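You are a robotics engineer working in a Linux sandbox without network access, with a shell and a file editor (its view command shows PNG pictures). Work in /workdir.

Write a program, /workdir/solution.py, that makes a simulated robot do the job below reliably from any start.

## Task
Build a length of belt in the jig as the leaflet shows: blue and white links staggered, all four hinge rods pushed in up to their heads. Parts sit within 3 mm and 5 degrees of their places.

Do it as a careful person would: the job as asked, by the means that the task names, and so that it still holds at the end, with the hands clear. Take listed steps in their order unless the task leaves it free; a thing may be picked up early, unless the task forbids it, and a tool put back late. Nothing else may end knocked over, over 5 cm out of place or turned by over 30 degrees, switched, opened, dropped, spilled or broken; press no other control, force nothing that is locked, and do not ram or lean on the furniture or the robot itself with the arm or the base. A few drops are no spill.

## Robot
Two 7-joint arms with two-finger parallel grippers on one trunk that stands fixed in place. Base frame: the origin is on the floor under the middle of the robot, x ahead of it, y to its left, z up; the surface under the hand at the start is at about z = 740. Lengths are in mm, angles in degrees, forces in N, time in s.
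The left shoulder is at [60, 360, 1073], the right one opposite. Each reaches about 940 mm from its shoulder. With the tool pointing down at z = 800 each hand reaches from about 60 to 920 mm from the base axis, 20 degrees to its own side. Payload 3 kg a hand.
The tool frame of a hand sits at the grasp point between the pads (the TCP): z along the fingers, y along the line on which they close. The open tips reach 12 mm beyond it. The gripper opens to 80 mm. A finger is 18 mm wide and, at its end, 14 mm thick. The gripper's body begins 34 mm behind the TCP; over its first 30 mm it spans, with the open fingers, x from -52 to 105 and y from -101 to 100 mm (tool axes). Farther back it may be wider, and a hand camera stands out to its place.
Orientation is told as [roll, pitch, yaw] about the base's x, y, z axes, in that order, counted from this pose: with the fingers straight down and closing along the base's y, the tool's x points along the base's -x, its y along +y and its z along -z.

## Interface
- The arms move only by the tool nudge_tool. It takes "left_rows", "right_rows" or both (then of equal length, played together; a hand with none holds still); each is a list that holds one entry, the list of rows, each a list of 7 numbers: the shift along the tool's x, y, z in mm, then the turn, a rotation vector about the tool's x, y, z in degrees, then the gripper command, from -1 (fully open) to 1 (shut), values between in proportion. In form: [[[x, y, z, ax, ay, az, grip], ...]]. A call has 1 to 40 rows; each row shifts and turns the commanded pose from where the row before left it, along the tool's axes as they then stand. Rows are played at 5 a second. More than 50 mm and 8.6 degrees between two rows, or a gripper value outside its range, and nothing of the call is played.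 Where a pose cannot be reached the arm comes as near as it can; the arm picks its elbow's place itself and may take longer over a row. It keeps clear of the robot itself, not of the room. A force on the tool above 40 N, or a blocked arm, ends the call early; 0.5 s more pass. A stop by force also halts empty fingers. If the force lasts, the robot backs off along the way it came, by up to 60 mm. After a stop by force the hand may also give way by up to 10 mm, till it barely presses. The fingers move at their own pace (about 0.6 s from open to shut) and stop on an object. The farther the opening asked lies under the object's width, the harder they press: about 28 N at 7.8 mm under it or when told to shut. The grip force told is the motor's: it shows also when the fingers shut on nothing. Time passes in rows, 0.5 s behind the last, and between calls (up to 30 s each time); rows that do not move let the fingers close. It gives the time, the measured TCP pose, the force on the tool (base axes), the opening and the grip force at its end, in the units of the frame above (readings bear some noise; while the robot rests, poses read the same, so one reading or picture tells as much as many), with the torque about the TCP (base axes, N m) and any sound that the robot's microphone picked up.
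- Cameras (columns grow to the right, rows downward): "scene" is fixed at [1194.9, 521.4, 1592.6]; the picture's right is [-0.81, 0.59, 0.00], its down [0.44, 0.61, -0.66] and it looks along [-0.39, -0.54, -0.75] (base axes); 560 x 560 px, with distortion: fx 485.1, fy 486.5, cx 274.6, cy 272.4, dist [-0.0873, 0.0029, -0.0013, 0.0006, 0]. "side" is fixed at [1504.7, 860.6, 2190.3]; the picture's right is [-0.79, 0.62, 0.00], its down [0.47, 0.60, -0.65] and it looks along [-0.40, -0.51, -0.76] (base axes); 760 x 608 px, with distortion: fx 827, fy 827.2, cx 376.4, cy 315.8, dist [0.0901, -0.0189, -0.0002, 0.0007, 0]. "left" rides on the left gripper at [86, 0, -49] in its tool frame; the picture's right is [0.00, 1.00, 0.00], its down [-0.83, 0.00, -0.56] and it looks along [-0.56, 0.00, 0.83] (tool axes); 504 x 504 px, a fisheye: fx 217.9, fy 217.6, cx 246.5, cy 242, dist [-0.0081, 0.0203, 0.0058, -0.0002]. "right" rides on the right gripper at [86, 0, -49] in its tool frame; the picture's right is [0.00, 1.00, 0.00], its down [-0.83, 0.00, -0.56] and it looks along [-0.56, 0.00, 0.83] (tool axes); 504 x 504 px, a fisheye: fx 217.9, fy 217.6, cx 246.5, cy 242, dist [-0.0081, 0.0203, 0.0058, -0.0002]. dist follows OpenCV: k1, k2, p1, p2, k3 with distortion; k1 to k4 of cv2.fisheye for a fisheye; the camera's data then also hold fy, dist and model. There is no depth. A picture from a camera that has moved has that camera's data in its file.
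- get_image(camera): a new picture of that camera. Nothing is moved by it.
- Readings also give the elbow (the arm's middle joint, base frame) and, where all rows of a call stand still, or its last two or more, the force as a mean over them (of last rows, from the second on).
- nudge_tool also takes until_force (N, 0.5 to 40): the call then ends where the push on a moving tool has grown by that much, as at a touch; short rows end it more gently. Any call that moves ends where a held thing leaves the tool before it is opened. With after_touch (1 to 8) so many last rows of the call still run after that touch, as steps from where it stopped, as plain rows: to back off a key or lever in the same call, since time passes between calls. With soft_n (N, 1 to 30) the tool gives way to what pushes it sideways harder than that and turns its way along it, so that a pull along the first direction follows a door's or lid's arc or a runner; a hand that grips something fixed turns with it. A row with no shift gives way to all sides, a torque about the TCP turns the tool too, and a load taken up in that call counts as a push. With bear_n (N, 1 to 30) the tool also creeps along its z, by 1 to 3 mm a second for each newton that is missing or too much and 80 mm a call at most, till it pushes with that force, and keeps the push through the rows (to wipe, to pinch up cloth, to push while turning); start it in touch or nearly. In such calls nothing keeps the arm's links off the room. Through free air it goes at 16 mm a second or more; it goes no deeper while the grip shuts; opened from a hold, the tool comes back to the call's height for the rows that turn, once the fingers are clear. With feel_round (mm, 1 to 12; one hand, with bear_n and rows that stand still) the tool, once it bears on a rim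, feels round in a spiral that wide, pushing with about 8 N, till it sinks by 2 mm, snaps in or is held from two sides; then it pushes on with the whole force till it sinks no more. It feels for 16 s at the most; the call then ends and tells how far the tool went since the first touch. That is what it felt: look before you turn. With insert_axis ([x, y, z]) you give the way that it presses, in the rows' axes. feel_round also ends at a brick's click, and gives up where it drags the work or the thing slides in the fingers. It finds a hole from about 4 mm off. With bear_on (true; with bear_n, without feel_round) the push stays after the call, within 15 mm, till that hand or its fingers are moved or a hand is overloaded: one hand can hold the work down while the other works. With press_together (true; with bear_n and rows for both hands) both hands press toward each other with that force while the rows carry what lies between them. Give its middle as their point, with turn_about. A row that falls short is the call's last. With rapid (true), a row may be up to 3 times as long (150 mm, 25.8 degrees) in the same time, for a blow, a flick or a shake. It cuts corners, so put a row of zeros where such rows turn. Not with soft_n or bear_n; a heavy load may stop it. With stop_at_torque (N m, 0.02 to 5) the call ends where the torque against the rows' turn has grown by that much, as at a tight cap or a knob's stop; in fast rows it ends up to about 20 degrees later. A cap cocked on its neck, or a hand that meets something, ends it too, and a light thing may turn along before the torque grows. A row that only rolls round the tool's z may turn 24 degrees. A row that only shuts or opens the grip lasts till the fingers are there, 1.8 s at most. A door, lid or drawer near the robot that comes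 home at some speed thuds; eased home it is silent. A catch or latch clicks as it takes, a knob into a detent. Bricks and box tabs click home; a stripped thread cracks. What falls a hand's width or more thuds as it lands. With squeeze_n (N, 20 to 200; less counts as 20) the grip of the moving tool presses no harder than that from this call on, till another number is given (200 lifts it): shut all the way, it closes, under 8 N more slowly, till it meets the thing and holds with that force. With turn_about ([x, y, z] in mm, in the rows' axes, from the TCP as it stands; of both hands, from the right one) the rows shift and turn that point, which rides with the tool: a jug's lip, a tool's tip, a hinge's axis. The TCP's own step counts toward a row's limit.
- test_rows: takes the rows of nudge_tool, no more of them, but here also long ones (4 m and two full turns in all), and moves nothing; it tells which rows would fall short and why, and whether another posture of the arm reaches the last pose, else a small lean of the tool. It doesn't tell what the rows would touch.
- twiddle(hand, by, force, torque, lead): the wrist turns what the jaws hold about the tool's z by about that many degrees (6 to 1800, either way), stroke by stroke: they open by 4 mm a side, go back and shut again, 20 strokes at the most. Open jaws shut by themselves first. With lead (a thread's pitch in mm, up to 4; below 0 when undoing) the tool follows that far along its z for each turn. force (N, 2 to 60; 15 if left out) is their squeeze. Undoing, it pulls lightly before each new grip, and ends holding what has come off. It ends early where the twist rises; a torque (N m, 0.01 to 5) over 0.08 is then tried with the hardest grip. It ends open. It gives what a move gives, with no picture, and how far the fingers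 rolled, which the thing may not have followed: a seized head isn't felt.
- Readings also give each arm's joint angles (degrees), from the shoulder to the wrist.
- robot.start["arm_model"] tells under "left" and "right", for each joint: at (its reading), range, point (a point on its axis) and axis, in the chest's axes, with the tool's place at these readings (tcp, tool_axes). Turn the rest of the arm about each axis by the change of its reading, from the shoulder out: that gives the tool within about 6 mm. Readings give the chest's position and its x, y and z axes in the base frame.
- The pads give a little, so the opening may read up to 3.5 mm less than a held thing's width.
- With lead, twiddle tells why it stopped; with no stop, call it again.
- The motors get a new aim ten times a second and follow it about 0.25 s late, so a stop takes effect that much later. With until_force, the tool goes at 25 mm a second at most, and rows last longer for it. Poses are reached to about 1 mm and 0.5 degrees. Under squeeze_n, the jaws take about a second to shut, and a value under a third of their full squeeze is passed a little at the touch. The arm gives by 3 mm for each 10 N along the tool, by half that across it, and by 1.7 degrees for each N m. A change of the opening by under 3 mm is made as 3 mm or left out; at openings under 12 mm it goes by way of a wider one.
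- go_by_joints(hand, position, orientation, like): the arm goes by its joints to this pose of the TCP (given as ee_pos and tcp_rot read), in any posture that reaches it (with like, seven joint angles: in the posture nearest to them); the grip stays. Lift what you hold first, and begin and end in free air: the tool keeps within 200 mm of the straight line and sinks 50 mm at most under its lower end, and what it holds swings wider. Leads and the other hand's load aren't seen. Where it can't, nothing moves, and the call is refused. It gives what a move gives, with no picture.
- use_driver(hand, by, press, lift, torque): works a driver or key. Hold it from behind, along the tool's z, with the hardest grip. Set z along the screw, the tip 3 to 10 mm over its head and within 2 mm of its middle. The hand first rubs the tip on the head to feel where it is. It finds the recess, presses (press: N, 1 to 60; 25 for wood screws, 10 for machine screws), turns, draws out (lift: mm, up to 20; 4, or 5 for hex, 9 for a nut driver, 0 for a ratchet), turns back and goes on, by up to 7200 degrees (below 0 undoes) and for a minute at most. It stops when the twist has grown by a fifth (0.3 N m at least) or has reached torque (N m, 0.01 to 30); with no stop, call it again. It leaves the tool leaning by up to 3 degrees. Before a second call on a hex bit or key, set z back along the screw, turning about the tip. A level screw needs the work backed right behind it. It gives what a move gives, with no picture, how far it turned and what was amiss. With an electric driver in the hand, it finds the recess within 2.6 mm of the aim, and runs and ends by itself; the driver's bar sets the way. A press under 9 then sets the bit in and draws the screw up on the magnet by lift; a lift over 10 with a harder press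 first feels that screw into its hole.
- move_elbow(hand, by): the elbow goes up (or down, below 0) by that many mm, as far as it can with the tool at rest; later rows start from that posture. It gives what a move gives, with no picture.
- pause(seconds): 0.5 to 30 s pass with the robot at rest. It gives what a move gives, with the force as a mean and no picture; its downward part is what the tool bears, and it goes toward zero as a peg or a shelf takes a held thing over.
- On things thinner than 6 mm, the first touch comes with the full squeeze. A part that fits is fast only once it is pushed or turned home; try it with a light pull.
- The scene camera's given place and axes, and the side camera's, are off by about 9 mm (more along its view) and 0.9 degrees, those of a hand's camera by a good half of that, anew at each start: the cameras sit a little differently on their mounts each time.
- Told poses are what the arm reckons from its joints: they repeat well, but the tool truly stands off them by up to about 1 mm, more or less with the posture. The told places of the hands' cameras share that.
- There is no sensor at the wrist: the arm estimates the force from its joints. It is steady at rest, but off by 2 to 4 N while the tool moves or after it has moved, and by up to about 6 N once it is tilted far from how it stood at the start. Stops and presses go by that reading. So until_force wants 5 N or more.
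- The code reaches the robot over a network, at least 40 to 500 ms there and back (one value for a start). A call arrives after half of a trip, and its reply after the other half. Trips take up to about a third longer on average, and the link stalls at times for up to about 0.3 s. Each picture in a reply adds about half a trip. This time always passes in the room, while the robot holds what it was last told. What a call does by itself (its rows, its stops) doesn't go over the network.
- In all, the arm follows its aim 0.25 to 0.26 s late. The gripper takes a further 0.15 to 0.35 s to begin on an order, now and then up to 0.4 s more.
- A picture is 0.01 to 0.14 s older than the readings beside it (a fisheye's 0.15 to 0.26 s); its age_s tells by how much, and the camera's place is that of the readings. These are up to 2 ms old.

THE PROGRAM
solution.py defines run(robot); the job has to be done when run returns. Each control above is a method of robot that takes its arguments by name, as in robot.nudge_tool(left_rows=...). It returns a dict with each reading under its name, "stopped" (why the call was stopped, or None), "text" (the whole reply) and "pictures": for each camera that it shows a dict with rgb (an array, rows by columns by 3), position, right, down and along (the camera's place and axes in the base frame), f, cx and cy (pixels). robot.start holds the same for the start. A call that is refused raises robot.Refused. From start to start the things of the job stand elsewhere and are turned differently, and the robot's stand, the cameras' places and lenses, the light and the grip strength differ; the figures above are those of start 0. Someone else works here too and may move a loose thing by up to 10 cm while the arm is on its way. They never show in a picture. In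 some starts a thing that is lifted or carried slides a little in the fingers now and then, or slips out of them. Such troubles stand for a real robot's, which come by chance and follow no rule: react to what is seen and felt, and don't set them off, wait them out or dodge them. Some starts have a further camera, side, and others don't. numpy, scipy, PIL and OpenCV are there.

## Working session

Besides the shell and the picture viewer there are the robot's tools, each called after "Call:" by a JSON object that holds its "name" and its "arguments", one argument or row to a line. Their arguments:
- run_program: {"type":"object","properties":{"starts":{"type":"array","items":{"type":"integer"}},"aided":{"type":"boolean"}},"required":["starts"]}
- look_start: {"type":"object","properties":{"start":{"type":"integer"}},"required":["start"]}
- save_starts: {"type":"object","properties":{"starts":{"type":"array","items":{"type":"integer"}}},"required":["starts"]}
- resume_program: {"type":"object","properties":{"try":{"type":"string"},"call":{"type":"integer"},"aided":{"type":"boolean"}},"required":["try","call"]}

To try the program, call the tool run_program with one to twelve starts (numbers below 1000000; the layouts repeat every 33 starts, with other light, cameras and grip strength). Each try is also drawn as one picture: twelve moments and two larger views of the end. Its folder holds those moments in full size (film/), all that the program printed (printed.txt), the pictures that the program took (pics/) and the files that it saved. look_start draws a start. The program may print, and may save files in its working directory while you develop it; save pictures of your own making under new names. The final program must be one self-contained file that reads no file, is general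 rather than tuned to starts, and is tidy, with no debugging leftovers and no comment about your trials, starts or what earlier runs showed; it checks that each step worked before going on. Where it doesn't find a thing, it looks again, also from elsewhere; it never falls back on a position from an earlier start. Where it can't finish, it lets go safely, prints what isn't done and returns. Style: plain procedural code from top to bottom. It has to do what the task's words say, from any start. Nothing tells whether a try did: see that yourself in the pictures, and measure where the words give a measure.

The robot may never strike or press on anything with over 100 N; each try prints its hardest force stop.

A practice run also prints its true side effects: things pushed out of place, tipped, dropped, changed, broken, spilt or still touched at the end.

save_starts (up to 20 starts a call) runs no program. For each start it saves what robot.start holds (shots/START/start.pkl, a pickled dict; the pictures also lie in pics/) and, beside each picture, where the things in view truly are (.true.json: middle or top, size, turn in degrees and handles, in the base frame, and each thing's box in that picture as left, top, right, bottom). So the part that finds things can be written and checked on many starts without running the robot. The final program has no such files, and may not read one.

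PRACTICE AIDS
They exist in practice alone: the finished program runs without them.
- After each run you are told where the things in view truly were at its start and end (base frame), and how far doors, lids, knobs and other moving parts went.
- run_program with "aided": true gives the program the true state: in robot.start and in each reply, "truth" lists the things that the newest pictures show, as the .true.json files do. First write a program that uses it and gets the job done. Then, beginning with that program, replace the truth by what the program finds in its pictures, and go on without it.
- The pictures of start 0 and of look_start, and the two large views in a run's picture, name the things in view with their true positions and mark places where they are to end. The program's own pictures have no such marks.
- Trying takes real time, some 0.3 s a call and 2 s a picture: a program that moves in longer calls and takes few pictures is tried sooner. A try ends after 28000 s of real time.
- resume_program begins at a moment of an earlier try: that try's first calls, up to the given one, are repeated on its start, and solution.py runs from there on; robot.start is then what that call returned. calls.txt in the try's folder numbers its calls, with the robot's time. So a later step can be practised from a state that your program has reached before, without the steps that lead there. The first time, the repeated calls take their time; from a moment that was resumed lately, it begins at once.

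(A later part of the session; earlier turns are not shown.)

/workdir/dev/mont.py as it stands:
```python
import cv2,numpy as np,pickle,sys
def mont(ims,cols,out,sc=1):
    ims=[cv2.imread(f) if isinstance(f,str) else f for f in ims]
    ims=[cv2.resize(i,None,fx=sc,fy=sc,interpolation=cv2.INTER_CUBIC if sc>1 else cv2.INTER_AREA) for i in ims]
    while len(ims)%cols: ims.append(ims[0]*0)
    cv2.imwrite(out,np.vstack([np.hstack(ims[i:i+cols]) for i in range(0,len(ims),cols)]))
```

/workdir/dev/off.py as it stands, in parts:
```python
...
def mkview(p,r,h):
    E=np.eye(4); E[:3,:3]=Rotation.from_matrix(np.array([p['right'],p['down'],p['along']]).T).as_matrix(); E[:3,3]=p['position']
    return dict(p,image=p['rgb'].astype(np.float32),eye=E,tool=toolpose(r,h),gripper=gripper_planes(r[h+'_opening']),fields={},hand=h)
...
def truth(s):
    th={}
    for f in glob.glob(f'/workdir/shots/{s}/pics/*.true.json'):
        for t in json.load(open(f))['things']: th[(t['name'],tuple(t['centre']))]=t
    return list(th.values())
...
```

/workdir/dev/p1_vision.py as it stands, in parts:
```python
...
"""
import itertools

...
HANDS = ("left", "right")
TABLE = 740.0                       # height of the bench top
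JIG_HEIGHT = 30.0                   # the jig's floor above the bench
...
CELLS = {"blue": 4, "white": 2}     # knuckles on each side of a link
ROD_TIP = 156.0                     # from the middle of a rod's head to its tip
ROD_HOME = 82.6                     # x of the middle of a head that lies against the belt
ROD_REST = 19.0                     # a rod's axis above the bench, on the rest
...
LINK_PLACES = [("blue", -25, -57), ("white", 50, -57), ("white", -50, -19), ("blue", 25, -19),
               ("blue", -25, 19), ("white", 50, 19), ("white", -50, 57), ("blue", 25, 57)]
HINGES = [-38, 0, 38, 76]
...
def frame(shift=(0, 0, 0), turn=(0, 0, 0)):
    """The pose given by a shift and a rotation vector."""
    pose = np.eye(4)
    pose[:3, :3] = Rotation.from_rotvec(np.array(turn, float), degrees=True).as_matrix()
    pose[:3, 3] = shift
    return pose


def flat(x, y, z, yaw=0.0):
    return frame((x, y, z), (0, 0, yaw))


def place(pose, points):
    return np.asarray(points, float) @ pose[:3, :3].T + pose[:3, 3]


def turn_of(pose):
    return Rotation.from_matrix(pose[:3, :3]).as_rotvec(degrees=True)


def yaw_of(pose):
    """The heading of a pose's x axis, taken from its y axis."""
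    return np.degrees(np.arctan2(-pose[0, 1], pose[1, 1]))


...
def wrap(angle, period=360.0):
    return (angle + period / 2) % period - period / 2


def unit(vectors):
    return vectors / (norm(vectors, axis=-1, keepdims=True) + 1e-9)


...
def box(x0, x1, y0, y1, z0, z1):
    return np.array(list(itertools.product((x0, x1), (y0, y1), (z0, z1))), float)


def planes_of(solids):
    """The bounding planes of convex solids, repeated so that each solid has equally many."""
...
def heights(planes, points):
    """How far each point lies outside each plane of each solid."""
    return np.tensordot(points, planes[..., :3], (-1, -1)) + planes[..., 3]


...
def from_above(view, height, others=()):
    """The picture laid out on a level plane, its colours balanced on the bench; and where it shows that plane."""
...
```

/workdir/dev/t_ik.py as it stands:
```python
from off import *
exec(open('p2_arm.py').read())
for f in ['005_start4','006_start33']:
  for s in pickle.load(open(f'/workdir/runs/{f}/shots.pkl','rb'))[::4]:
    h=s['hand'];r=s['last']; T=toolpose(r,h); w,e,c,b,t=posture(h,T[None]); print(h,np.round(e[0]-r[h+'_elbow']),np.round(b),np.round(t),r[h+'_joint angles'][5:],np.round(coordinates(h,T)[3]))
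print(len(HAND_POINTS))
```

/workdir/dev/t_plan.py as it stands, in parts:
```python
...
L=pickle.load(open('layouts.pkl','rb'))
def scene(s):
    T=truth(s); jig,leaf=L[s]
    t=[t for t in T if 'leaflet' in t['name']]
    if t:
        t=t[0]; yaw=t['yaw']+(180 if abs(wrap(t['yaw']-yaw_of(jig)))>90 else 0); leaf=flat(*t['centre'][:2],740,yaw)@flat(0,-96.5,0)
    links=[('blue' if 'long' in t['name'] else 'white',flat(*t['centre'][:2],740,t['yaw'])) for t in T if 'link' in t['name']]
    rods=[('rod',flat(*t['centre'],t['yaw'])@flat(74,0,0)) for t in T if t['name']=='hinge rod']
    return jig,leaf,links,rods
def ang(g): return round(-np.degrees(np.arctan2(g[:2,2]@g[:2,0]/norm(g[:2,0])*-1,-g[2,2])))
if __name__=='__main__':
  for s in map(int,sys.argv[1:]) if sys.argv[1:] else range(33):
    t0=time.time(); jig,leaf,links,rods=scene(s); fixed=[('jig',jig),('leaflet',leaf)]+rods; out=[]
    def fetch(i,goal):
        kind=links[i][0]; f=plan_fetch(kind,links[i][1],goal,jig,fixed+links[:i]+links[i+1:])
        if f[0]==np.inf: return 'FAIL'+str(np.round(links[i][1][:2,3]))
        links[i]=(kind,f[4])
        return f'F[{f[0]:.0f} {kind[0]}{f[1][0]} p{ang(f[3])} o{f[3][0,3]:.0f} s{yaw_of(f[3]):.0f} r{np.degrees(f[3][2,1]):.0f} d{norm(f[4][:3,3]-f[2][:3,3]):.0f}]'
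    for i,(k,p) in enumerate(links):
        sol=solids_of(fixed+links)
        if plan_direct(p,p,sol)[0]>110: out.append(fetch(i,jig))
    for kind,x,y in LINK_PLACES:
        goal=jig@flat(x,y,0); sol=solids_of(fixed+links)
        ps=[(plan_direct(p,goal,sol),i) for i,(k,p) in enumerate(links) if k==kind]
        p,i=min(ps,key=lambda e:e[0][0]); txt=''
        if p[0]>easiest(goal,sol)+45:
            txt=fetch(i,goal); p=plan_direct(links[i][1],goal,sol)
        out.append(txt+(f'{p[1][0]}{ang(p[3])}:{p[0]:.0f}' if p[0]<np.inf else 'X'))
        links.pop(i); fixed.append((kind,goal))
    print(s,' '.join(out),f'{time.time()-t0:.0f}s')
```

```bash
cd /workdir/dev; cat > p2_arm.py <<'E'


# ---------------------------------------------------------------- reach and clearance
# An arm is (hand, swing): swing is how far its elbow is turned outwards from where it goes by itself.

SIDE = {"left": 1, "right": -1}
DOWN = np.diag([-1.0, 1, -1, 1])
HALF_TURN = flat(0, 0, 0, 180)
UPPER_ARM, FOREARM, WRIST_OFFSET, HAND_LENGTH = 326.6, 392.8, 88.0, 207.0
MARGIN = 5.0                        # kept between the robot and what it passes
HAND_POINTS = np.vstack([[(x, y, z) for x, z in ((-17, -36), (17, -36), (-31, -88), (31, -88))
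                          for y in np.linspace(-102, 102, 11)],
                         [(x, y, z) for x, z in ((73, -63), (91, -46), (109, -65)) for y in (-14, 14)],
                         box(-20, 20, -100, 100, -140, -60), box(-52, -28, -20, 20, -83, -43)])
FOREARM_BALLS = [(0, 0, 55), (0, 72, 55), (70, 88, 36), (130, 80, 36), (180, 45, 50),
                 (230, 0, 56), (290, 0, 56), (350, 0, 56)]
BOUNDS = {"blue": box(-50, 50, -26, 26, 0, 28), "white": box(-25, 25, -26, 26, 0, 28),
          "rod": box(-ROD_TIP, 8, -6, 6, -6, 6), "rest": box(-150, -8, -20, 20, -ROD_REST, 1),
          "jig": box(-87, 87, -96, 96, -JIG_HEIGHT, 9),
          "leaflet": np.array([(x, y, z) for x in (-213, 213) for y, z in ((-3, 0), (135, 269), (197, 0))], float)}


def tool_at(x, y, z, yaw, pitch=0.0, roll=0.0):
    """A pose of the tool; a pitch above zero raises the camera, and the roll is about the level x axis."""
    return flat(x, y, z, yaw) @ frame(turn=(roll, 0, 0)) @ frame(turn=(0, pitch, 0)) @ DOWN


def raised(pose, height):
    return frame((0, 0, height)) @ pose


def shoulder_of(hand):
    return np.array([60.0, 360.0 * SIDE[hand], 1073.0])


def dot(a, b):
    return (a * b).sum(-1, keepdims=True)


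def posture(arm, tools):
    """Where the joints of the arm stand for each pose of the tool."""
    hand, swing = arm
    shoulder, axis = shoulder_of(hand), tools[:, :3, 2]
    hub = tools[:, :3, 3] - HAND_LENGTH * axis
    outward = straight = unit(hub - shoulder - dot(hub - shoulder, axis) * axis)
    for repeat in range(4):
        wrist, crosswise = hub - WRIST_OFFSET * outward, np.cross(outward, axis)
        twist = np.degrees(np.arctan2(-dot(tools[:, :3, 0], crosswise), -dot(tools[:, :3, 0], outward)))
        twist = wrap(SIDE[hand] * twist + 42) - 42
        span, along = norm(wrist - shoulder, axis=1, keepdims=True), unit(wrist - shoulder)
        up = unit((0, 0, 1) - along[:, 2:] * along)
        aside = SIDE[hand] * np.cross(up, along)
        swivel = np.radians(swing + 3 - 0.14 * twist)
        ahead = np.minimum((UPPER_ARM ** 2 - FOREARM ** 2 + span ** 2) / (2 * span), UPPER_ARM)
        crook = np.cos(swivel) * up + np.sin(swivel) * aside
        elbow = shoulder + ahead * along + np.sqrt(UPPER_ARM ** 2 - ahead ** 2) * crook
        hinge = np.cross(crook, along)
        forearm = unit(wrist - elbow - 0.215 * np.cross(wrist - elbow, hinge))
        bend = dot(forearm, straight)
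        outward = unit(forearm - dot(forearm, axis) * axis + (np.maximum(bend, 0.3) - bend) * straight)
    return SimpleNamespace(wrist=wrist, elbow=elbow, forearm=forearm, crosswise=crosswise, hinge=hinge, along=along,
                           up=up, aside=aside, swivel=np.degrees(swivel[:, 0]), span=span[:, 0], twist=twist[:, 0],
                           bend=np.degrees(np.arcsin(bend[:, 0])))


def strain(arm, tools):
    """How awkward each pose is for the arm: 0 is easy, infinite is out of reach."""
    joints = posture(arm, tools)
    wound = abs(joints.twist + 42)
    cost = np.maximum(joints.span - 685, 0) ** 2 / 15 + np.maximum(wound - 140, 0) + np.maximum(20 - joints.bend, 0)
    return np.where((joints.span > 717) | (joints.span < 230) | (wound > 162), np.inf, cost)


def solids_of(things):
    """The things' outer bounds, as planes in the base frame."""
    return planes_of([place(pose, BOUNDS[kind]) for kind, pose in things])


def lift_needed(arm, tools, solids, carried=()):
    """How far each pose must rise for the arm, the hand and the carried points to clear the bench and the solids."""
    joints, own = posture(arm, tools), np.vstack([HAND_POINTS, *carried])
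    balls = [(tools[:, :3, 3] - back * tools[:, :3, 2], 46) for back in (150, 200, 250)]
    balls += [(joints.wrist - back * joints.forearm + side * joints.crosswise, size) for back, side, size in FOREARM_BALLS]
    balls += [(joints.elbow + side * joints.hinge, 56) for side in (-55, 0, 55)]
    points = np.concatenate([own @ tools[:, :3, :3].transpose(0, 2, 1) + tools[:, None, :3, 3],
                             np.stack([middle for middle, _ in balls], 1)], 1)
    room = MARGIN + np.concatenate([np.zeros(len(own)), [size for _, size in balls]])
    lifts = TABLE + room - points[..., 2]
    for planes in solids:
        planes = planes[planes[:, 2] > -0.7]
        over = ((room[:, None] - heights(planes, points)) / np.maximum(planes[:, 2], 1e-6)).min(-1)
        lifts = np.maximum(lifts, np.minimum(over, 400))
    return lifts.max(1)


def effort(arm, tools, solids):
    """The strain of working at each pose and of standing above it; infinite where there is no room."""
    tools = np.array(tools)
    cost = np.maximum(strain(arm, tools), strain(arm, raised(tools, 45)))
    within = cost < np.inf
    lifts = lift_needed(arm, tools[within], solids)
    cost[within] += np.where(lifts > 2.5, np.inf, 2 * np.maximum(lifts + 3, 0))
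    return cost


def coordinates(hand, tool):
    """A tool's pose as its place, its yaw wound the way the wrist is, and its lean."""
    heading = np.degrees(np.arctan2(*(tool[:3, 3] - shoulder_of(hand))[1::-1]))
    wound = heading + SIDE[hand] * posture((hand, 0), tool[None]).twist[0]
    yaw = wound + wrap(yaw_of(tool) - wound)
    return np.array([*tool[:3, 3], yaw, *turn_of(flat(0, 0, 0, -yaw) @ tool @ DOWN)])


def poses_between(stations, step):
    """Poses from station to station, in steps that one row can make."""
    line = [stations[:1]]
    for a, b in zip(stations, stations[1:]):
        count = max(norm(b[:3] - a[:3]) / step, (abs(b[3] - a[3]) + norm(b[4:] - a[4:])) / 8)
        line.append(np.linspace(a, b, 1 + int(np.ceil(count)))[1:])
    line = np.vstack(line)
    yaws, leans = (Rotation.from_rotvec(turns, degrees=True) for turns in (line[:, 3:4] * (0, 0, 1), line[:, 4:]))
    poses = np.tile(np.eye(4), (len(line), 1, 1))
    poses[:, :3, :3], poses[:, :3, 3] = (yaws * leans).as_matrix(), line[:, :3]
    return poses @ DOWN


def route(arm, start, goal, solids, carried):
    """A way from pose to pose that rises just enough over what lies under it, and goes round what is tall."""
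    a, b = coordinates(arm[0], start), coordinates(arm[0], goal)
    spots = [(x, SIDE[arm[0]] * y, min(a[2], b[2])) for x in range(400, 801, 80) for y in range(-100, 501, 100)]
    ways = [[a, b]] + [[a, np.r_[spot, a[3:]], np.r_[spot, b[3:]], b] for spot in [a[:3], b[:3]] + spots]
    ways += [[a, np.r_[spot, (a[3:] + b[3:]) / 2], b] for spot in spots]
    best = (np.inf, None)
    for stations in sorted(ways, key=lambda way: norm(np.diff(way, axis=0)[:, :3], axis=1).sum()):
        poses = poses_between(np.array(stations), 24)
        if 4 * len(poses) >= best[0]:
            continue
        apart = np.maximum(abs(np.arange(len(poses)) - np.arange(len(poses))[:, None]) - 1, 0)
        for repeat in range(3):
            lifts = lift_needed(arm, poses, solids, carried)
            poses[:, 2, 3] += np.maximum((lifts - 14 * apart).max(1), 0)
        extra = max(poses[:, 2, 3].max() - max(a[2], b[2], TABLE + 110), 0)
        cost = 4 * len(poses) + 2 * extra + 100 * np.isinf(strain(arm, poses)).sum()
        best = min(best, (cost, poses), key=lambda entry: entry[0])
        if cost == 4 * len(poses):
            break
    return best[1]


# ---------------------------------------------------------------- ways to hold things
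# A grip is the tool's pose in the frame of the thing that it holds.

def rib_grip(pitch, offset=0.0, skew=0.0, roll=0.0):
    """The fingertips astride a link's rib, just above its body."""
    angle = np.radians(pitch)
    return tool_at(offset, 0, 15.8 + 12 * np.cos(angle) + 9 * abs(np.sin(angle)) + 0.3 * abs(roll), skew, pitch, roll)


def head_grip(lean, roll):
    """The fingers on a rod's head, leaning towards its tip; the camera looks along the rod from behind."""
    return frame(turn=(roll, 0, 0)) @ tool_at(1, 0, 4, 180, -lean)


def head_push(lean, roll, yaw):
    """The edge of the shut fingertips against the back of a rod's head."""
    side = 1 if yaw == 0 else -1
    return frame(turn=(roll, 0, 0)) @ tool_at(8, 0, -2.5, yaw, side * lean) @ frame((-9 * side, 0, -12))


def cheapest(plans):
    return min(plans, key=lambda plan: plan.cost, default=SimpleNamespace(cost=np.inf))


def plan_transfers(links, goal, solids):
    """For each link, the easiest way to take it to the goal in one grip."""
    starts, ends = np.array([[link, link @ HALF_TURN] for link in links]), np.array([goal, goal @ HALF_TURN])
    plans = [[] for _ in links]
    for hand, pitch in itertools.product(HANDS, (0, -9, 9, -17, 17, -24, 24)):
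        grip = rib_grip(pitch)
        laying = effort((hand, 0), ends @ grip, solids) + abs(pitch)
        if laying.min() < np.inf:
            taking = effort((hand, 0), starts.reshape(-1, 4, 4) @ grip, solids).reshape(-1, 2)
            for k, costs in enumerate(taking):
                plans[k].append(SimpleNamespace(
                    cost=costs.min() + laying.min() + norm(links[k][:3, 3] - shoulder_of(hand)) / 50, arm=(hand, 0),
                    start=starts[k, costs.argmin()], grip=grip, end=ends[laying.argmin()], opening=24))
    return [cheapest(options) for options in plans]


def awkward_grips(kind, link, solids):
    """Grips for a link that lies far off or hemmed in, the easiest first.

    The fingers may come askew to the rib: they turn the link as they shut.
    """
    far = 12.5 * CELLS[kind] - 13
    outline = np.array([(x, y, 8) for x in np.linspace(-far - 12, far + 12, 7) for y in (-25, 25)])
    skews = (0, 20, -20, 38, -38, 55, -55) + ((70, -70) if kind == "white" else ())
    choices = list(itertools.product((0, -15, -25, -32, 15, 22, 27, 32, 37, 43), (0, far, -far), skews, (0, 10, -10)))
    grips, plans = np.array([rib_grip(*choice) for choice in choices]), []
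    for arm, start in itertools.product(itertools.product(HANDS, (0, 25, 45)), (link, link @ HALF_TURN)):
        costs = effort(arm, start @ grips, solids) + abs(np.array(choices)) @ (1, 0.4, 0.6, 5) + 1.5 * arm[1]
        if arm[1]:
            costs[posture(arm, start @ grips).twist > -70] = np.inf
        for k in np.argsort(costs)[:20]:
            pitch, offset, skew, _ = choices[k]
            turned = place(start @ flat(offset, 0, 0, skew) @ flat(-offset, 0, 0), outline)
            squeeze = max(1 - heights(solids, turned).max(-1).min(), 0)
            opening = min(22 + 18 * abs(np.tan(np.radians(skew))) + abs(skew) / 6, 66)
            plans.append(SimpleNamespace(cost=costs[k] + 10 * squeeze, arm=arm, start=start, grip=grips[k],
                                         hold=rib_grip(pitch, offset), opening=opening))
    return sorted((plan for plan in plans if plan.cost < np.inf), key=lambda plan: plan.cost)


def plan_fetch(kind, link, goal, jig, solids):
    """A way to set a link down on a free spot from which it can be taken to the goal."""
    spots = [place(jig, (x, y, -JIG_HEIGHT)) for x in range(-360, 361, 45) for y in range(-180, 181, 45)]
    spots = [spot for spot in spots if heights(solids, spot + (0, 0, 5)).max(-1).min() > 28 + 9 * CELLS[kind]
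             and min(norm(spot - shoulder_of(hand)) for hand in HANDS) < 840]
    ends = np.array([flat(*spot, yaw) for spot in spots for yaw in range(0, 180, 45)])
    onward = np.array([min(plan.cost, 200) for plan in plan_transfers(ends, goal, solids)])
    onward = onward + norm(ends[:, :3, 3] - link[:3, 3], axis=1) / 15
    ends, onward, plans = np.concatenate([ends, ends @ HALF_TURN]), np.tile(onward, 2), []
    for plan in awkward_grips(kind, link, solids)[:12]:
        turns = abs(wrap(np.array([yaw_of(end) for end in ends]) - yaw_of(plan.start @ plan.grip)))
        costs = effort(plan.arm, ends @ plan.hold, solids) + onward + turns / 10
        plan.cost, plan.end = plan.cost + costs.min(), ends[costs.argmin()]
        plans.append(plan)
    return cheapest(plans)


def plan_rod(rod, hinge, solids, belt):
    """The easiest way to take a rod by its head and to bring it in along the hinge line."""
    plans, rolls = [], np.array([0, 6, -6, 12, -12, 18, -18, 24, -24])
    for hand, lean in itertools.product(HANDS, (14, 20, 8, 26)):
        grips = np.array([head_grip(lean, roll) for roll in rolls])
        taking = effort((hand, 0), rod @ grips[:5], solids) + abs(rolls[:5])
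        threading = abs(rolls) + np.max([effort((hand, 0), hinge @ flat(x, 0, 0) @ grips, belt) for x in (20, 90, 165)], 0)
        plans.append(SimpleNamespace(
            cost=taking.min() + threading.min() + abs(lean - 14) + norm(rod[:3, 3] - shoulder_of(hand)) / 50,
            arm=(hand, 0), grip=grips[taking.argmin()], roll=rolls[threading.argmin()], opening=21))
    return cheapest(plans)


def plan_push(hinge, solids, used):
    """The easiest way to push a rod home, with the hand that was used last if that will do."""
    choices = list(itertools.product((5, 14, 22, 30), (0, 6, -6, 12, -12, 18, -18, 24, -24), (180, 0)))
    grips, plans = np.array([head_push(*choice) for choice in choices]), []
    for hand in HANDS:
        costs = np.max([effort((hand, 0), hinge @ flat(x, 0, 0) @ grips, solids) for x in (-3, 30)], 0)
        costs += abs(np.array(choices)) @ (0.5, 1, -0.1) + 30 * (hand != used)
        plans.append(SimpleNamespace(cost=costs.min(), arm=(hand, 0), grip=grips[costs.argmin()]))
    return cheapest(plans)
E
sed -i 's/^import itertools$/import itertools\nfrom types import SimpleNamespace/' p1_vision.py
python3 - <<'E'
s=open('t_plan.py').read()
a=s.index("if __name__")
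s=s[:a]+'''if __name__=='__main__':
  for s in map(int,sys.argv[1:]) if sys.argv[1:] else range(33):
    t0=time.time(); jig,leaf,links,rods=scene(s); fixed=[('jig',jig),('leaflet',leaf)]+rods+[('rest',p) for k,p in rods]; out=[]
    def fetch(i,goal):
        kind=links[i][0]; f=plan_fetch(kind,links[i][1],goal,jig,solids_of(fixed+links[:i]+links[i+1:]))
        if f.cost==np.inf: return 'FAIL'+str(np.round(links[i][1][:2,3]))
        links[i]=(kind,f.end)
        return f'F[{f.cost:.0f} {kind[0]}{f.arm[0][0]}{f.arm[1]} p{ang(f.grip)} o{f.grip[0,3]:.0f} s{yaw_of(f.grip):.0f} r{np.degrees(f.grip[2,1]):.0f} d{norm(f.end[:3,3]-f.start[:3,3]):.0f}]'
    for i,(k,p) in enumerate(links):
        if plan_transfers([p],p,solids_of(fixed+links))[0].cost>140: out.append(fetch(i,jig))
    for kind,x,y in LINK_PLACES:
        goal=jig@flat(x,y,0); sol=solids_of(fixed+links); I=[i for i,(k,p) in enumerate(links) if k==kind]
        p,i=min(zip(plan_transfers([links[i][1] for i in I],goal,sol),I),key=lambda e:e[0].cost); txt=''
        if p.cost>plan_transfers([goal],goal,sol)[0].cost+50:
            txt=fetch(i,goal); p=plan_transfers([links[i][1]],goal,solids_of(fixed+links))[0]
        out.append(txt+((f'{p.arm[0][0]}{ang(p.grip)}:{p.cost:.0f}' if p.cost>35 or txt else '.') if p.cost<np.inf else 'X'))
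        links.pop(i); fixed.append((kind,goal))
    out.append('|')
    for y in HINGES:
        hinge=jig@flat(ROD_HOME,y,7); sol=solids_of(fixed)
        ps=[plan_rod(p,hinge,sol,sol) for k,p in rods]; i=int(np.argmin([p.cost for p in ps])); p=ps[i]; rods.pop(i)
        q=plan_push(hinge,sol,p.arm[0]); out.append(f'{p.arm[0][0]}{ang(p.grip)}r{p.roll}:{p.cost:.0f}/{q.arm[0][0]}{q.cost:.0f}' if p.cost>25 or q.cost>0 else '.')
    print(s,' '.join(out),f'{time.time()-t0:.0f}s')
'''
open('t_plan.py','w').write(s)
s=open('t_ik.py').read()
s=s.replace("w,e,c,b,t=posture(h,T[None]); print(h,np.round(e[0]-r[h+'_elbow']),np.round(b),np.round(t)","j=posture((h,0),T[None]); print(h,np.round(j.elbow[0]-r[h+'_elbow']),np.round(j.bend),np.round(j.twist)").replace("[::4]","[::7]")
open('t_ik.py','w').write(s)
E
python3 t_ik.py; python3 t_plan.py
```

```text
left [-0. -4. -1.] [25.] [61.] [25.6, 63.5] 63.0
left [ 0.  5. -1.] [25.] [-45.] [25.9, -47.4] -72.0
left [-0. -1. -0.] [40.] [-10.] [40.1, -10.0] -24.0
left [ -9. -14.   1.] [27.] [29.] [27.3, 34.0] 0.0
left [ -9. -17.  -1.] [39.] [66.] [39.0, 70.8] 45.0
left [-1. -6. -1.] [26.] [64.] [26.3, 66.2] 63.0
right [ 0. -1.  0.] [20.] [16.] [20.3, 15.0] -10.0
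left [-0.  3.  0.] [58.] [6.] [58.0, 5.1] 0.0
66
0 F[101 wr0 p-32 o0 s-55 r0 d108] F[69 br0 p0 o0 s55 r0 d276] . . . . . . l24:42 . | . . . . 4s
1 F[74 wl0 p-15 o0 s55 r0 d119] . . . . . . . . | . . . . 4s
2 . . . . . . r-17:45 . | . . . . 3s
3 F[144 br0 p0 o0 s-0 r10 d245] . . . . . . r17:36 . | . . l-8r0:35/l-16 l-8r0:98/l-16 4s
4 . . . . . . . . | . . . . 3s
5 . . . . . . . . | . . . . 3s
6 . . . . . . . . | . . . . 3s
7 F[194 wl0 p43 o12 s70 r0 d167] . . . . . . r-24:59 F[60 br0 p-25 o0 s-20 r0 d67]r0:16 | . . . . 4s
8 . l-17:39 . . . . . . | . . . . 2s
9 FAIL[846.  -3.] . . . . . . . F[77 br0 p-25 o-37 s-0 r0 d134]r0:16 | . . . l-8r0:32/l-16 4s
10 . . . . . . l-17:37 . | . . . r-14r24:61/r-4 3s
11 . . . . . . . . | . . . r-14r0:26/r-16 3s
12 . . . . . . . . | . . . . 3s
13 . . . . . . . . | . . . . 3s
14 . . . . . . . . | . . . . 3s
15 . . . . . . . . | . . . r-14r18:55/r15 3s
16 F[207 wr25 p32 o12 s-55 r0 d269] . . . . . . F[59 wr0 p-25 o0 s-20 r0 d93]r0:16 . | . . . l-14r0:47/l-16 4s
17 FAIL[860. -88.] F[159 br0 p-25 o37 s-55 r-10 d145] . . . . . . . FAIL[860. -88.]X | . . . . 4s
18 F[82 bl0 p-25 o-37 s-0 r0 d327] . . . . . . . . | . . . l-14r0:31/l-16 3s
19 F[78 wr0 p-25 o0 s-38 r0 d111] . . . . r-17:35 . l-24:94 F[43 bl0 p0 o0 s-0 r0 d191]r-9:27 | . . . r-14r12:32/r-11 4s
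20 F[52 bl0 p15 o0 s-20 r0 d132] . . . . . . . . | . . . . 4s
21 . . . . . . . . | . . . . 3s
22 F[82 wl0 p-32 o-12 s20 r0 d121] . . . . . . . . | . . . . 4s
23 F[37 wr0 p0 o0 s-20 r0 d85] . . . . . . l24:57 . | . . . . 4s
24 F[88 wr0 p-32 o0 s-38 r0 d72] . . . . . . . r-17:37 | . . . . 3s
25 F[52 br0 p0 o0 s38 r0 d220] F[97 wl0 p22 o0 s-70 r0 d159] . . . . . . . . | . . . . 5s
26 F[82 wl0 p32 o0 s-38 r0 d80] . . . . . . . . | . . . . 3s
27 F[210 wl0 p27 o12 s-38 r10 d162] . . . . . . . . | . . r-14r12:25/r1 r-14r24:43/r20 3s
28 . . . . . . . . | . . . . 3s
29 . . . . . . . . | . . . . 3s
30 F[77 bl0 p27 o37 s-0 r0 d190] . . . . . . . . | . . . l-14r0:inf/r33 3s
31 F[52 bl0 p0 o0 s-38 r0 d210] F[73 wr0 p-25 o-12 s-0 r0 d255] . . . . r17:39 . . F[50 bl0 p0 o0 s38 r0 d49]l0:16 | . . . . 5s
32 . . . . . . . . | . . . . 3s
```

```bash
cd /workdir/dev; cat > t_dbg.py <<'E'
from t_plan import *
def parts(arm,tool,things):
    tools=tool[None]; j=posture(arm,tools); out=[]
    for k,p in things:
        l=lift_needed(arm,tools,solids_of([(k,p)]))[0]
        if l>0: out.append(f'{k}:{l:.0f}')
    return f'span {j.span[0]:.0f} twist {j.twist[0]:.0f} bend {j.bend[0]:.0f} elbow {np.round(j.elbow[0])} wrist {np.round(j.wrist[0])} '+' '.join(out)
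for s,x in [(17,860),(9,846)]:
    jig,leaf,links,rods=scene(s); i=[i for i,(k,p) in enumerate(links) if abs(p[0,3]-x)<1][0]; kind,link=links.pop(i); things=[('jig',jig),('leaflet',leaf)]+rods+links
    print(np.round(place(leaf,[(-210,135,265),(210,135,265)])),np.round(link[:2,3]),yaw_of(link))
    solids=solids_of(things); far=12.5*CELLS[kind]-13; res=[]
    for hand,sw,fl,pitch,offset,skew in itertools.product(HANDS,(0,25,45,-25,-45,-70),(0,180),(0,-15,-25,-33,15,24,31,37,43),(0,far,-far),(0,20,-20,38,-38,55,-55)):
        T=link@flat(0,0,0,fl)@rib_grip(pitch,offset,skew); c=strain((hand,sw),np.array([T,raised(T,45)])).max()
        if c<np.inf: res.append((max(lift_needed((hand,sw),T[None],solids)[0],-20),c,hand,sw,fl,pitch,offset,skew,T))
    res.sort(key=lambda e:e[:2]); print(s,x,len(res),sum(r[0]<=0 for r in res))
    for r in res[:6]: print('   ',np.round(r[:2]),r[2:8],parts(r[2:4],r[8],things))
E
python3 t_dbg.py
```

```text
[[ 366. -409. 1005.]
 [ 351.   11. 1005.]] [860. -88.] -99.0
17 860 315 0
    [1. 4.] ('right', 25, 0, 37, 37.0, -20) span 687 twist 100 bend 29 elbow [ 381. -309. 1109.] wrist [ 712. -202.  927.] leaflet:1
    [ 2. 20.] ('right', 25, 0, 43, 37.0, -38) span 670 twist 105 bend 9 elbow [ 376. -295. 1121.] wrist [ 681. -171.  906.] leaflet:2
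    [3. 0.] ('right', 25, 0, 43, 37.0, -20) span 685 twist 88 bend 26 elbow [ 381. -313. 1109.] wrist [ 710. -203.  924.] jig:3
    [ 4. 26.] ('right', 25, 0, 37, 37.0, -38) span 672 twist 118 bend 14 elbow [ 376. -293. 1122.] wrist [ 686. -175.  911.] leaflet:4
    [4. 1.] ('right', 0, 180, -33, -37.0, -20) span 689 twist -72 bend 31 elbow [ 380. -307. 1106.] wrist [ 715. -202.  930.] leaflet:4
    [ 7. 15.] ('right', 25, 0, 31, 37.0, -20) span 691 twist 111 bend 33 elbow [ 380. -305. 1105.] wrist [ 718. -201.  932.] leaflet:7
[[ 335. -104. 1005.]
 [ 342.  316. 1005.]] [846.  -3.] 50.00000000000001
9 846 440 162
    [-20.   0.] ('right', 0, 0, -25, -37.0, -38) span 682 twist 22 bend 24 elbow [ 357. -232. 1117.] wrist [671. -97. 924.] 
    [-20.   0.] ('right', -25, 180, 24, 37.0, -38) span 684 twist -159 bend 26 elbow [ 357. -232. 1116.] wrist [673. -95. 926.] 
    [-20.   1.] ('right', 25, 0, -25, -37.0, -38) span 688 twist 39 bend 29 elbow [ 375. -280. 1103.] wrist [ 687. -116.  929.] 
    [-20.   1.] ('right', 25, 180, 43, 37.0, 20) span 688 twist 88 bend 29 elbow [ 374. -277. 1104.] wrist [ 692. -132.  924.] 
    [-20.   1.] ('right', 0, 180, 24, 37.0, -38) span 689 twist -143 bend 30 elbow [ 375. -280. 1101.] wrist [ 688. -114.  931.] 
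    [-20.   3.] ('right', 45, 0, -25, -37.0, -38) span 692 twist 45 bend 34 elbow [ 382. -309. 1081.] wrist [ 694. -122.  932.] 
```

```bash
cd /workdir/dev; python3 - <<'E'
s=open('p2_arm.py').read()
s=s.replace('''    """The things' outer bounds, as planes in the base frame."""
    return planes_of([place(pose, BOUNDS[kind]) for kind, pose in things])
''','''    """The things' outer bounds, as planes in the base frame that face upwards or sideways."""
    solids = []
    for kind, pose in things:
        corners = place(pose, BOUNDS[kind])
        normals = (LEAFLET_NORMALS if kind == "leaflet" else BOX_NORMALS) @ flat(0, 0, 0, yaw_of(pose))[:3, :3].T
        solids.append(np.c_[normals, -(normals @ corners.T).max(1)])
    return solids


def room_at(solids, points):
    """How far each point lies outside the nearest solid."""
    return np.min([heights(planes, np.array(points)).max(-1) for planes in solids], 0)
''')
s=s.replace("        planes = planes[planes[:, 2] > -0.7]\n","")
s=s.replace('''

def tool_at(''','''BOX_NORMALS = np.array([(1, 0, 0), (-1, 0, 0), (0, 1, 0), (0, -1, 0), (0, 0, 1)], float)
LEAFLET_NORMALS = np.vstack([BOX_NORMALS[:2], unit(np.array(
    [(x, y, z) for x in (-1, 0, 1) for y, z in ((-0.89, 0.45), (-0.5, 0.87), (0, 1), (0.6, 0.8), (0.97, 0.22), (-1, 0), (1, 0))]))])


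def tool_at(''')
s=s.replace("squeeze = max(1 - heights(solids, turned).max(-1).min(), 0)","squeeze = max(1 - room_at(solids, turned).min(), 0)")
s=s.replace("heights(solids, spot + (0, 0, 5)).max(-1).min() >","room_at(solids, spot + (0, 0, 5)) >")
open('p2_arm.py','w').write(s)
E
python3 t_plan.py 0 3 7 9 16 17 19 27 31
```

```text
0 F[101 wr0 p-32 o0 s-55 r0 d108] F[69 br0 p0 o0 s-55 r0 d276] . . . . . . l24:42 . | . . . . 5s
3 F[147 br0 p0 o0 s-0 r10 d245] . . . . . . r17:36 . | . . l-8r0:35/l-16 l-8r0:98/l-16 4s
7 F[194 wl0 p43 o12 s70 r0 d167] . . . . . . r-24:59 F[60 br0 p-25 o0 s-20 r0 d67]r0:16 | . . . . 4s
9 FAIL[846.  -3.] . . . . . . . F[77 br0 p-25 o-37 s-0 r0 d134]r0:16 | . . . l-8r0:32/l-16 4s
16 F[151 wr0 p37 o12 s-55 r0 d269] . . . . . . F[59 wr0 p-25 o0 s-20 r0 d93]r0:16 . | . . . l-14r0:47/l-16 5s
17 F[95 br0 p-32 o0 s-38 r0 d281] F[126 br0 p-32 o0 s55 r0 d459] . . . . . . . . | . . . . 3s
19 F[78 wr0 p-25 o0 s-38 r0 d111] . . . . r-17:35 . l-24:94 F[43 bl0 p0 o0 s-0 r0 d191]r-9:27 | . . . r-14r12:34/r-10 4s
27 F[213 wl0 p27 o12 s-38 r10 d162] . . . . . . . . | . . r-14r12:25/r1 r-14r24:43/r20 3s
31 F[52 bl0 p0 o0 s-38 r0 d210] . . . . r17:39 . r-24:42 F[50 bl0 p0 o0 s38 r0 d49]l0:16 | . . . . 5s
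```

```bash
cd /workdir/dev; python3 - <<'E'
from t_plan import *
jig,leaf,links,rods=scene(9); i=[i for i,(k,p) in enumerate(links) if abs(p[0,3]-846)<1][0]; kind,link=links.pop(i); things=[('jig',jig),('leaflet',leaf)]+rods+links
solids=solids_of(things)
g=awkward_grips(kind,link,solids); print(len(g),[(round(p.cost),p.arm) for p in g[:12]])
spots = [place(jig, (x, y, -JIG_HEIGHT)) for x in range(-360, 361, 45) for y in range(-180, 181, 45)]
spots = [spot for spot in spots if room_at(solids, spot + (0, 0, 5)) > 28 + 9 * CELLS[kind] and min(norm(spot - shoulder_of(hand)) for hand in HANDS) < 840]
print(np.round(spots)); print([(k,np.round(p[:2,3])) for k,p in things])
E
```

```text
92 [(45, ('right', 0)), (51, ('right', 0)), (54, ('right', 0)), (56, ('right', 0)), (60, ('right', 0)), (61, ('right', 0)), (61, ('right', 0)), (63, ('right', 0)), (63, ('right', 0)), (63, ('right', 0)), (64, ('right', 0)), (64, ('right', 0))]
[[802. 255. 734.]
 [575. 387. 733.]
 [530. 387. 733.]
 [485. 387. 733.]
 [575. 432. 733.]
 [530. 432. 733.]
 [485. 432. 733.]]
[('jig', array([668.,  73.])), ('leaflet', array([473., 103.])), ('rod', array([823., 474.])), ('rod', array([793., 489.])), ('rod', array([763., 504.])), ('rod', array([732., 520.])), ('white', array([ 589., -275.])), ('blue', array([ 734., -126.])), ('white', array([ 496., -190.])), ('blue', array([ 608., -180.])), ('white', array([ 801., -277.])), ('blue', array([673., 218.])), ('white', array([570., 268.]))]
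```

```bash
cd /workdir/dev; python3 - <<'E'
s=open('p2_arm.py').read()
a=s.index("def plan_fetch"); b=s.index("def plan_rod")
s=s[:a]+'''def plan_fetch(kind, link, goal, jig, solids):
    """A way to set a link down on a free spot from which it can be taken to the goal."""
    spots = place(jig, [(x, y, -JIG_HEIGHT) for x in range(-420, 421, 28) for y in range(-196, 197, 28)])
    spots = spots[np.min([norm(spots - shoulder_of(hand), axis=1) for hand in HANDS], 0) < 850]
    ends = np.array([flat(*spot, yaw) for spot in spots for yaw in range(0, 180, 45)])
    room = room_at(solids, outline_of(kind) @ ends[:, :3, :3].transpose(0, 2, 1) + ends[:, None, :3, 3]).min(1)
    free = np.flatnonzero(room > 14)
    free = free[::1 + len(free) // 250]
    ends, plans = ends[free], []
    onward = np.array([min(plan.cost, 200) for plan in plan_transfers(ends, goal, solids)])
    onward += norm(ends[:, :3, 3] - link[:3, 3], axis=1) / 12 + np.maximum(30 - room[free], 0)
    ends, onward = np.concatenate([ends, ends @ HALF_TURN]), np.tile(onward, 2)
    for plan in awkward_grips(kind, link, solids)[:12]:
        turns = abs(wrap(np.array([yaw_of(end) for end in ends]) - yaw_of(plan.start @ plan.grip)))
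        costs = effort(plan.arm, ends @ plan.hold, solids) + onward + turns / 10
        plan.cost, plan.end = plan.cost + costs.min(), ends[costs.argmin()]
        plans.append(plan)
    return cheapest(plans)


'''+s[b:]
s=s.replace("    outline = np.array([(x, y, 8) for x in np.linspace(-far - 12, far + 12, 7) for y in (-25, 25)])\n","")
s=s.replace("flat(-offset, 0, 0), outline)","flat(-offset, 0, 0), outline_of(kind))")
s=s.replace("def awkward_grips(",'''def outline_of(kind):
    return np.array([(x, y, 5) for x in 12.5 * np.arange(-CELLS[kind], CELLS[kind] + 1, 2) for y in (-25, 0, 25)])


def awkward_grips(''')
s=s.replace("for side in (-55, 0, 55)]","for side in (-55, 0, 55)]")
s=s.replace("[size for _, size in balls]","[size + 7 for _, size in balls]")
open('p2_arm.py','w').write(s)
s=open('t_plan.py').read()
s=s.replace("T=truth(s); jig,leaf=L[s]\n","T=truth(s); jig,leaf=L[s]; jig=flat(*jig[:2,3],770,yaw_of(jig))\n")
open('t_plan.py','w').write(s)
E
python3 t_plan.py 0 3 7 9 16 17 19 27 31
rm -f ../v/*.png; cat > t_map.py <<'E'
from off import *
ims=[]
for r in ('33','34','35'):
    for s in pickle.load(open(f'/workdir/runs/006_start{r}/shots.pkl','rb'))[:2]:
        v=mkview(s['pic'],s['last'],s['hand']); c,seen=from_above(v,752)
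        im=np.clip(c*110*seen[...,None],0,255).astype(np.uint8)[::-1,::-1,::-1].copy(); ims.append(im)
mont(ims,2,'../v/a.png',0.9)
E
python3 t_map.py
```

```text
0 F[105 wr0 p-32 o0 s-55 r0 d108] F[53 bl0 p0 o0 s55 r0 d33] . . . . . . l24:42 . | . . . . 5s
3 F[151 bl0 p0 o0 s-0 r-10 d118] . . . . . . r17:36 . | . . l-8r0:35/l-16 l-8r0:98/l-16 4s
7 F[198 wl0 p43 o12 s70 r0 d179] . . . . . . l17:61 F[60 br0 p-25 o0 s-20 r0 d69]r0:16 | . . . . 4s
9 F[91 br0 p-25 o-37 s-0 r0 d322] . . . . . . . . | . . . l-14r0:31/l-16 3s
16 F[151 wr0 p37 o12 s-55 r0 d277] . . . . . . F[67 wr0 p-15 o0 s-38 r0 d62]r0:16 . | . . . l-14r0:47/l-16 5s
17 F[96 br0 p-32 o0 s-38 r0 d81] F[94 br0 p-32 o0 s55 r0 d101] . . . . . . . . | . . . . 5s
19 F[82 wr0 p-25 o0 s-38 r0 d89] . . . . r-17:35 . l-24:97 F[47 bl0 p0 o0 s-0 r0 d229]r-9:27 | . . . r-14r18:38/r-10 5s
27 F[222 wl0 p27 o12 s-38 r10 d295] . . . . . . . . | . . r-14r12:25/r0 r-14r24:44/r20 3s
31 F[51 bl0 p0 o0 s-38 r0 d170] . . . . . . r-24:42 . | . . . . 4s
```

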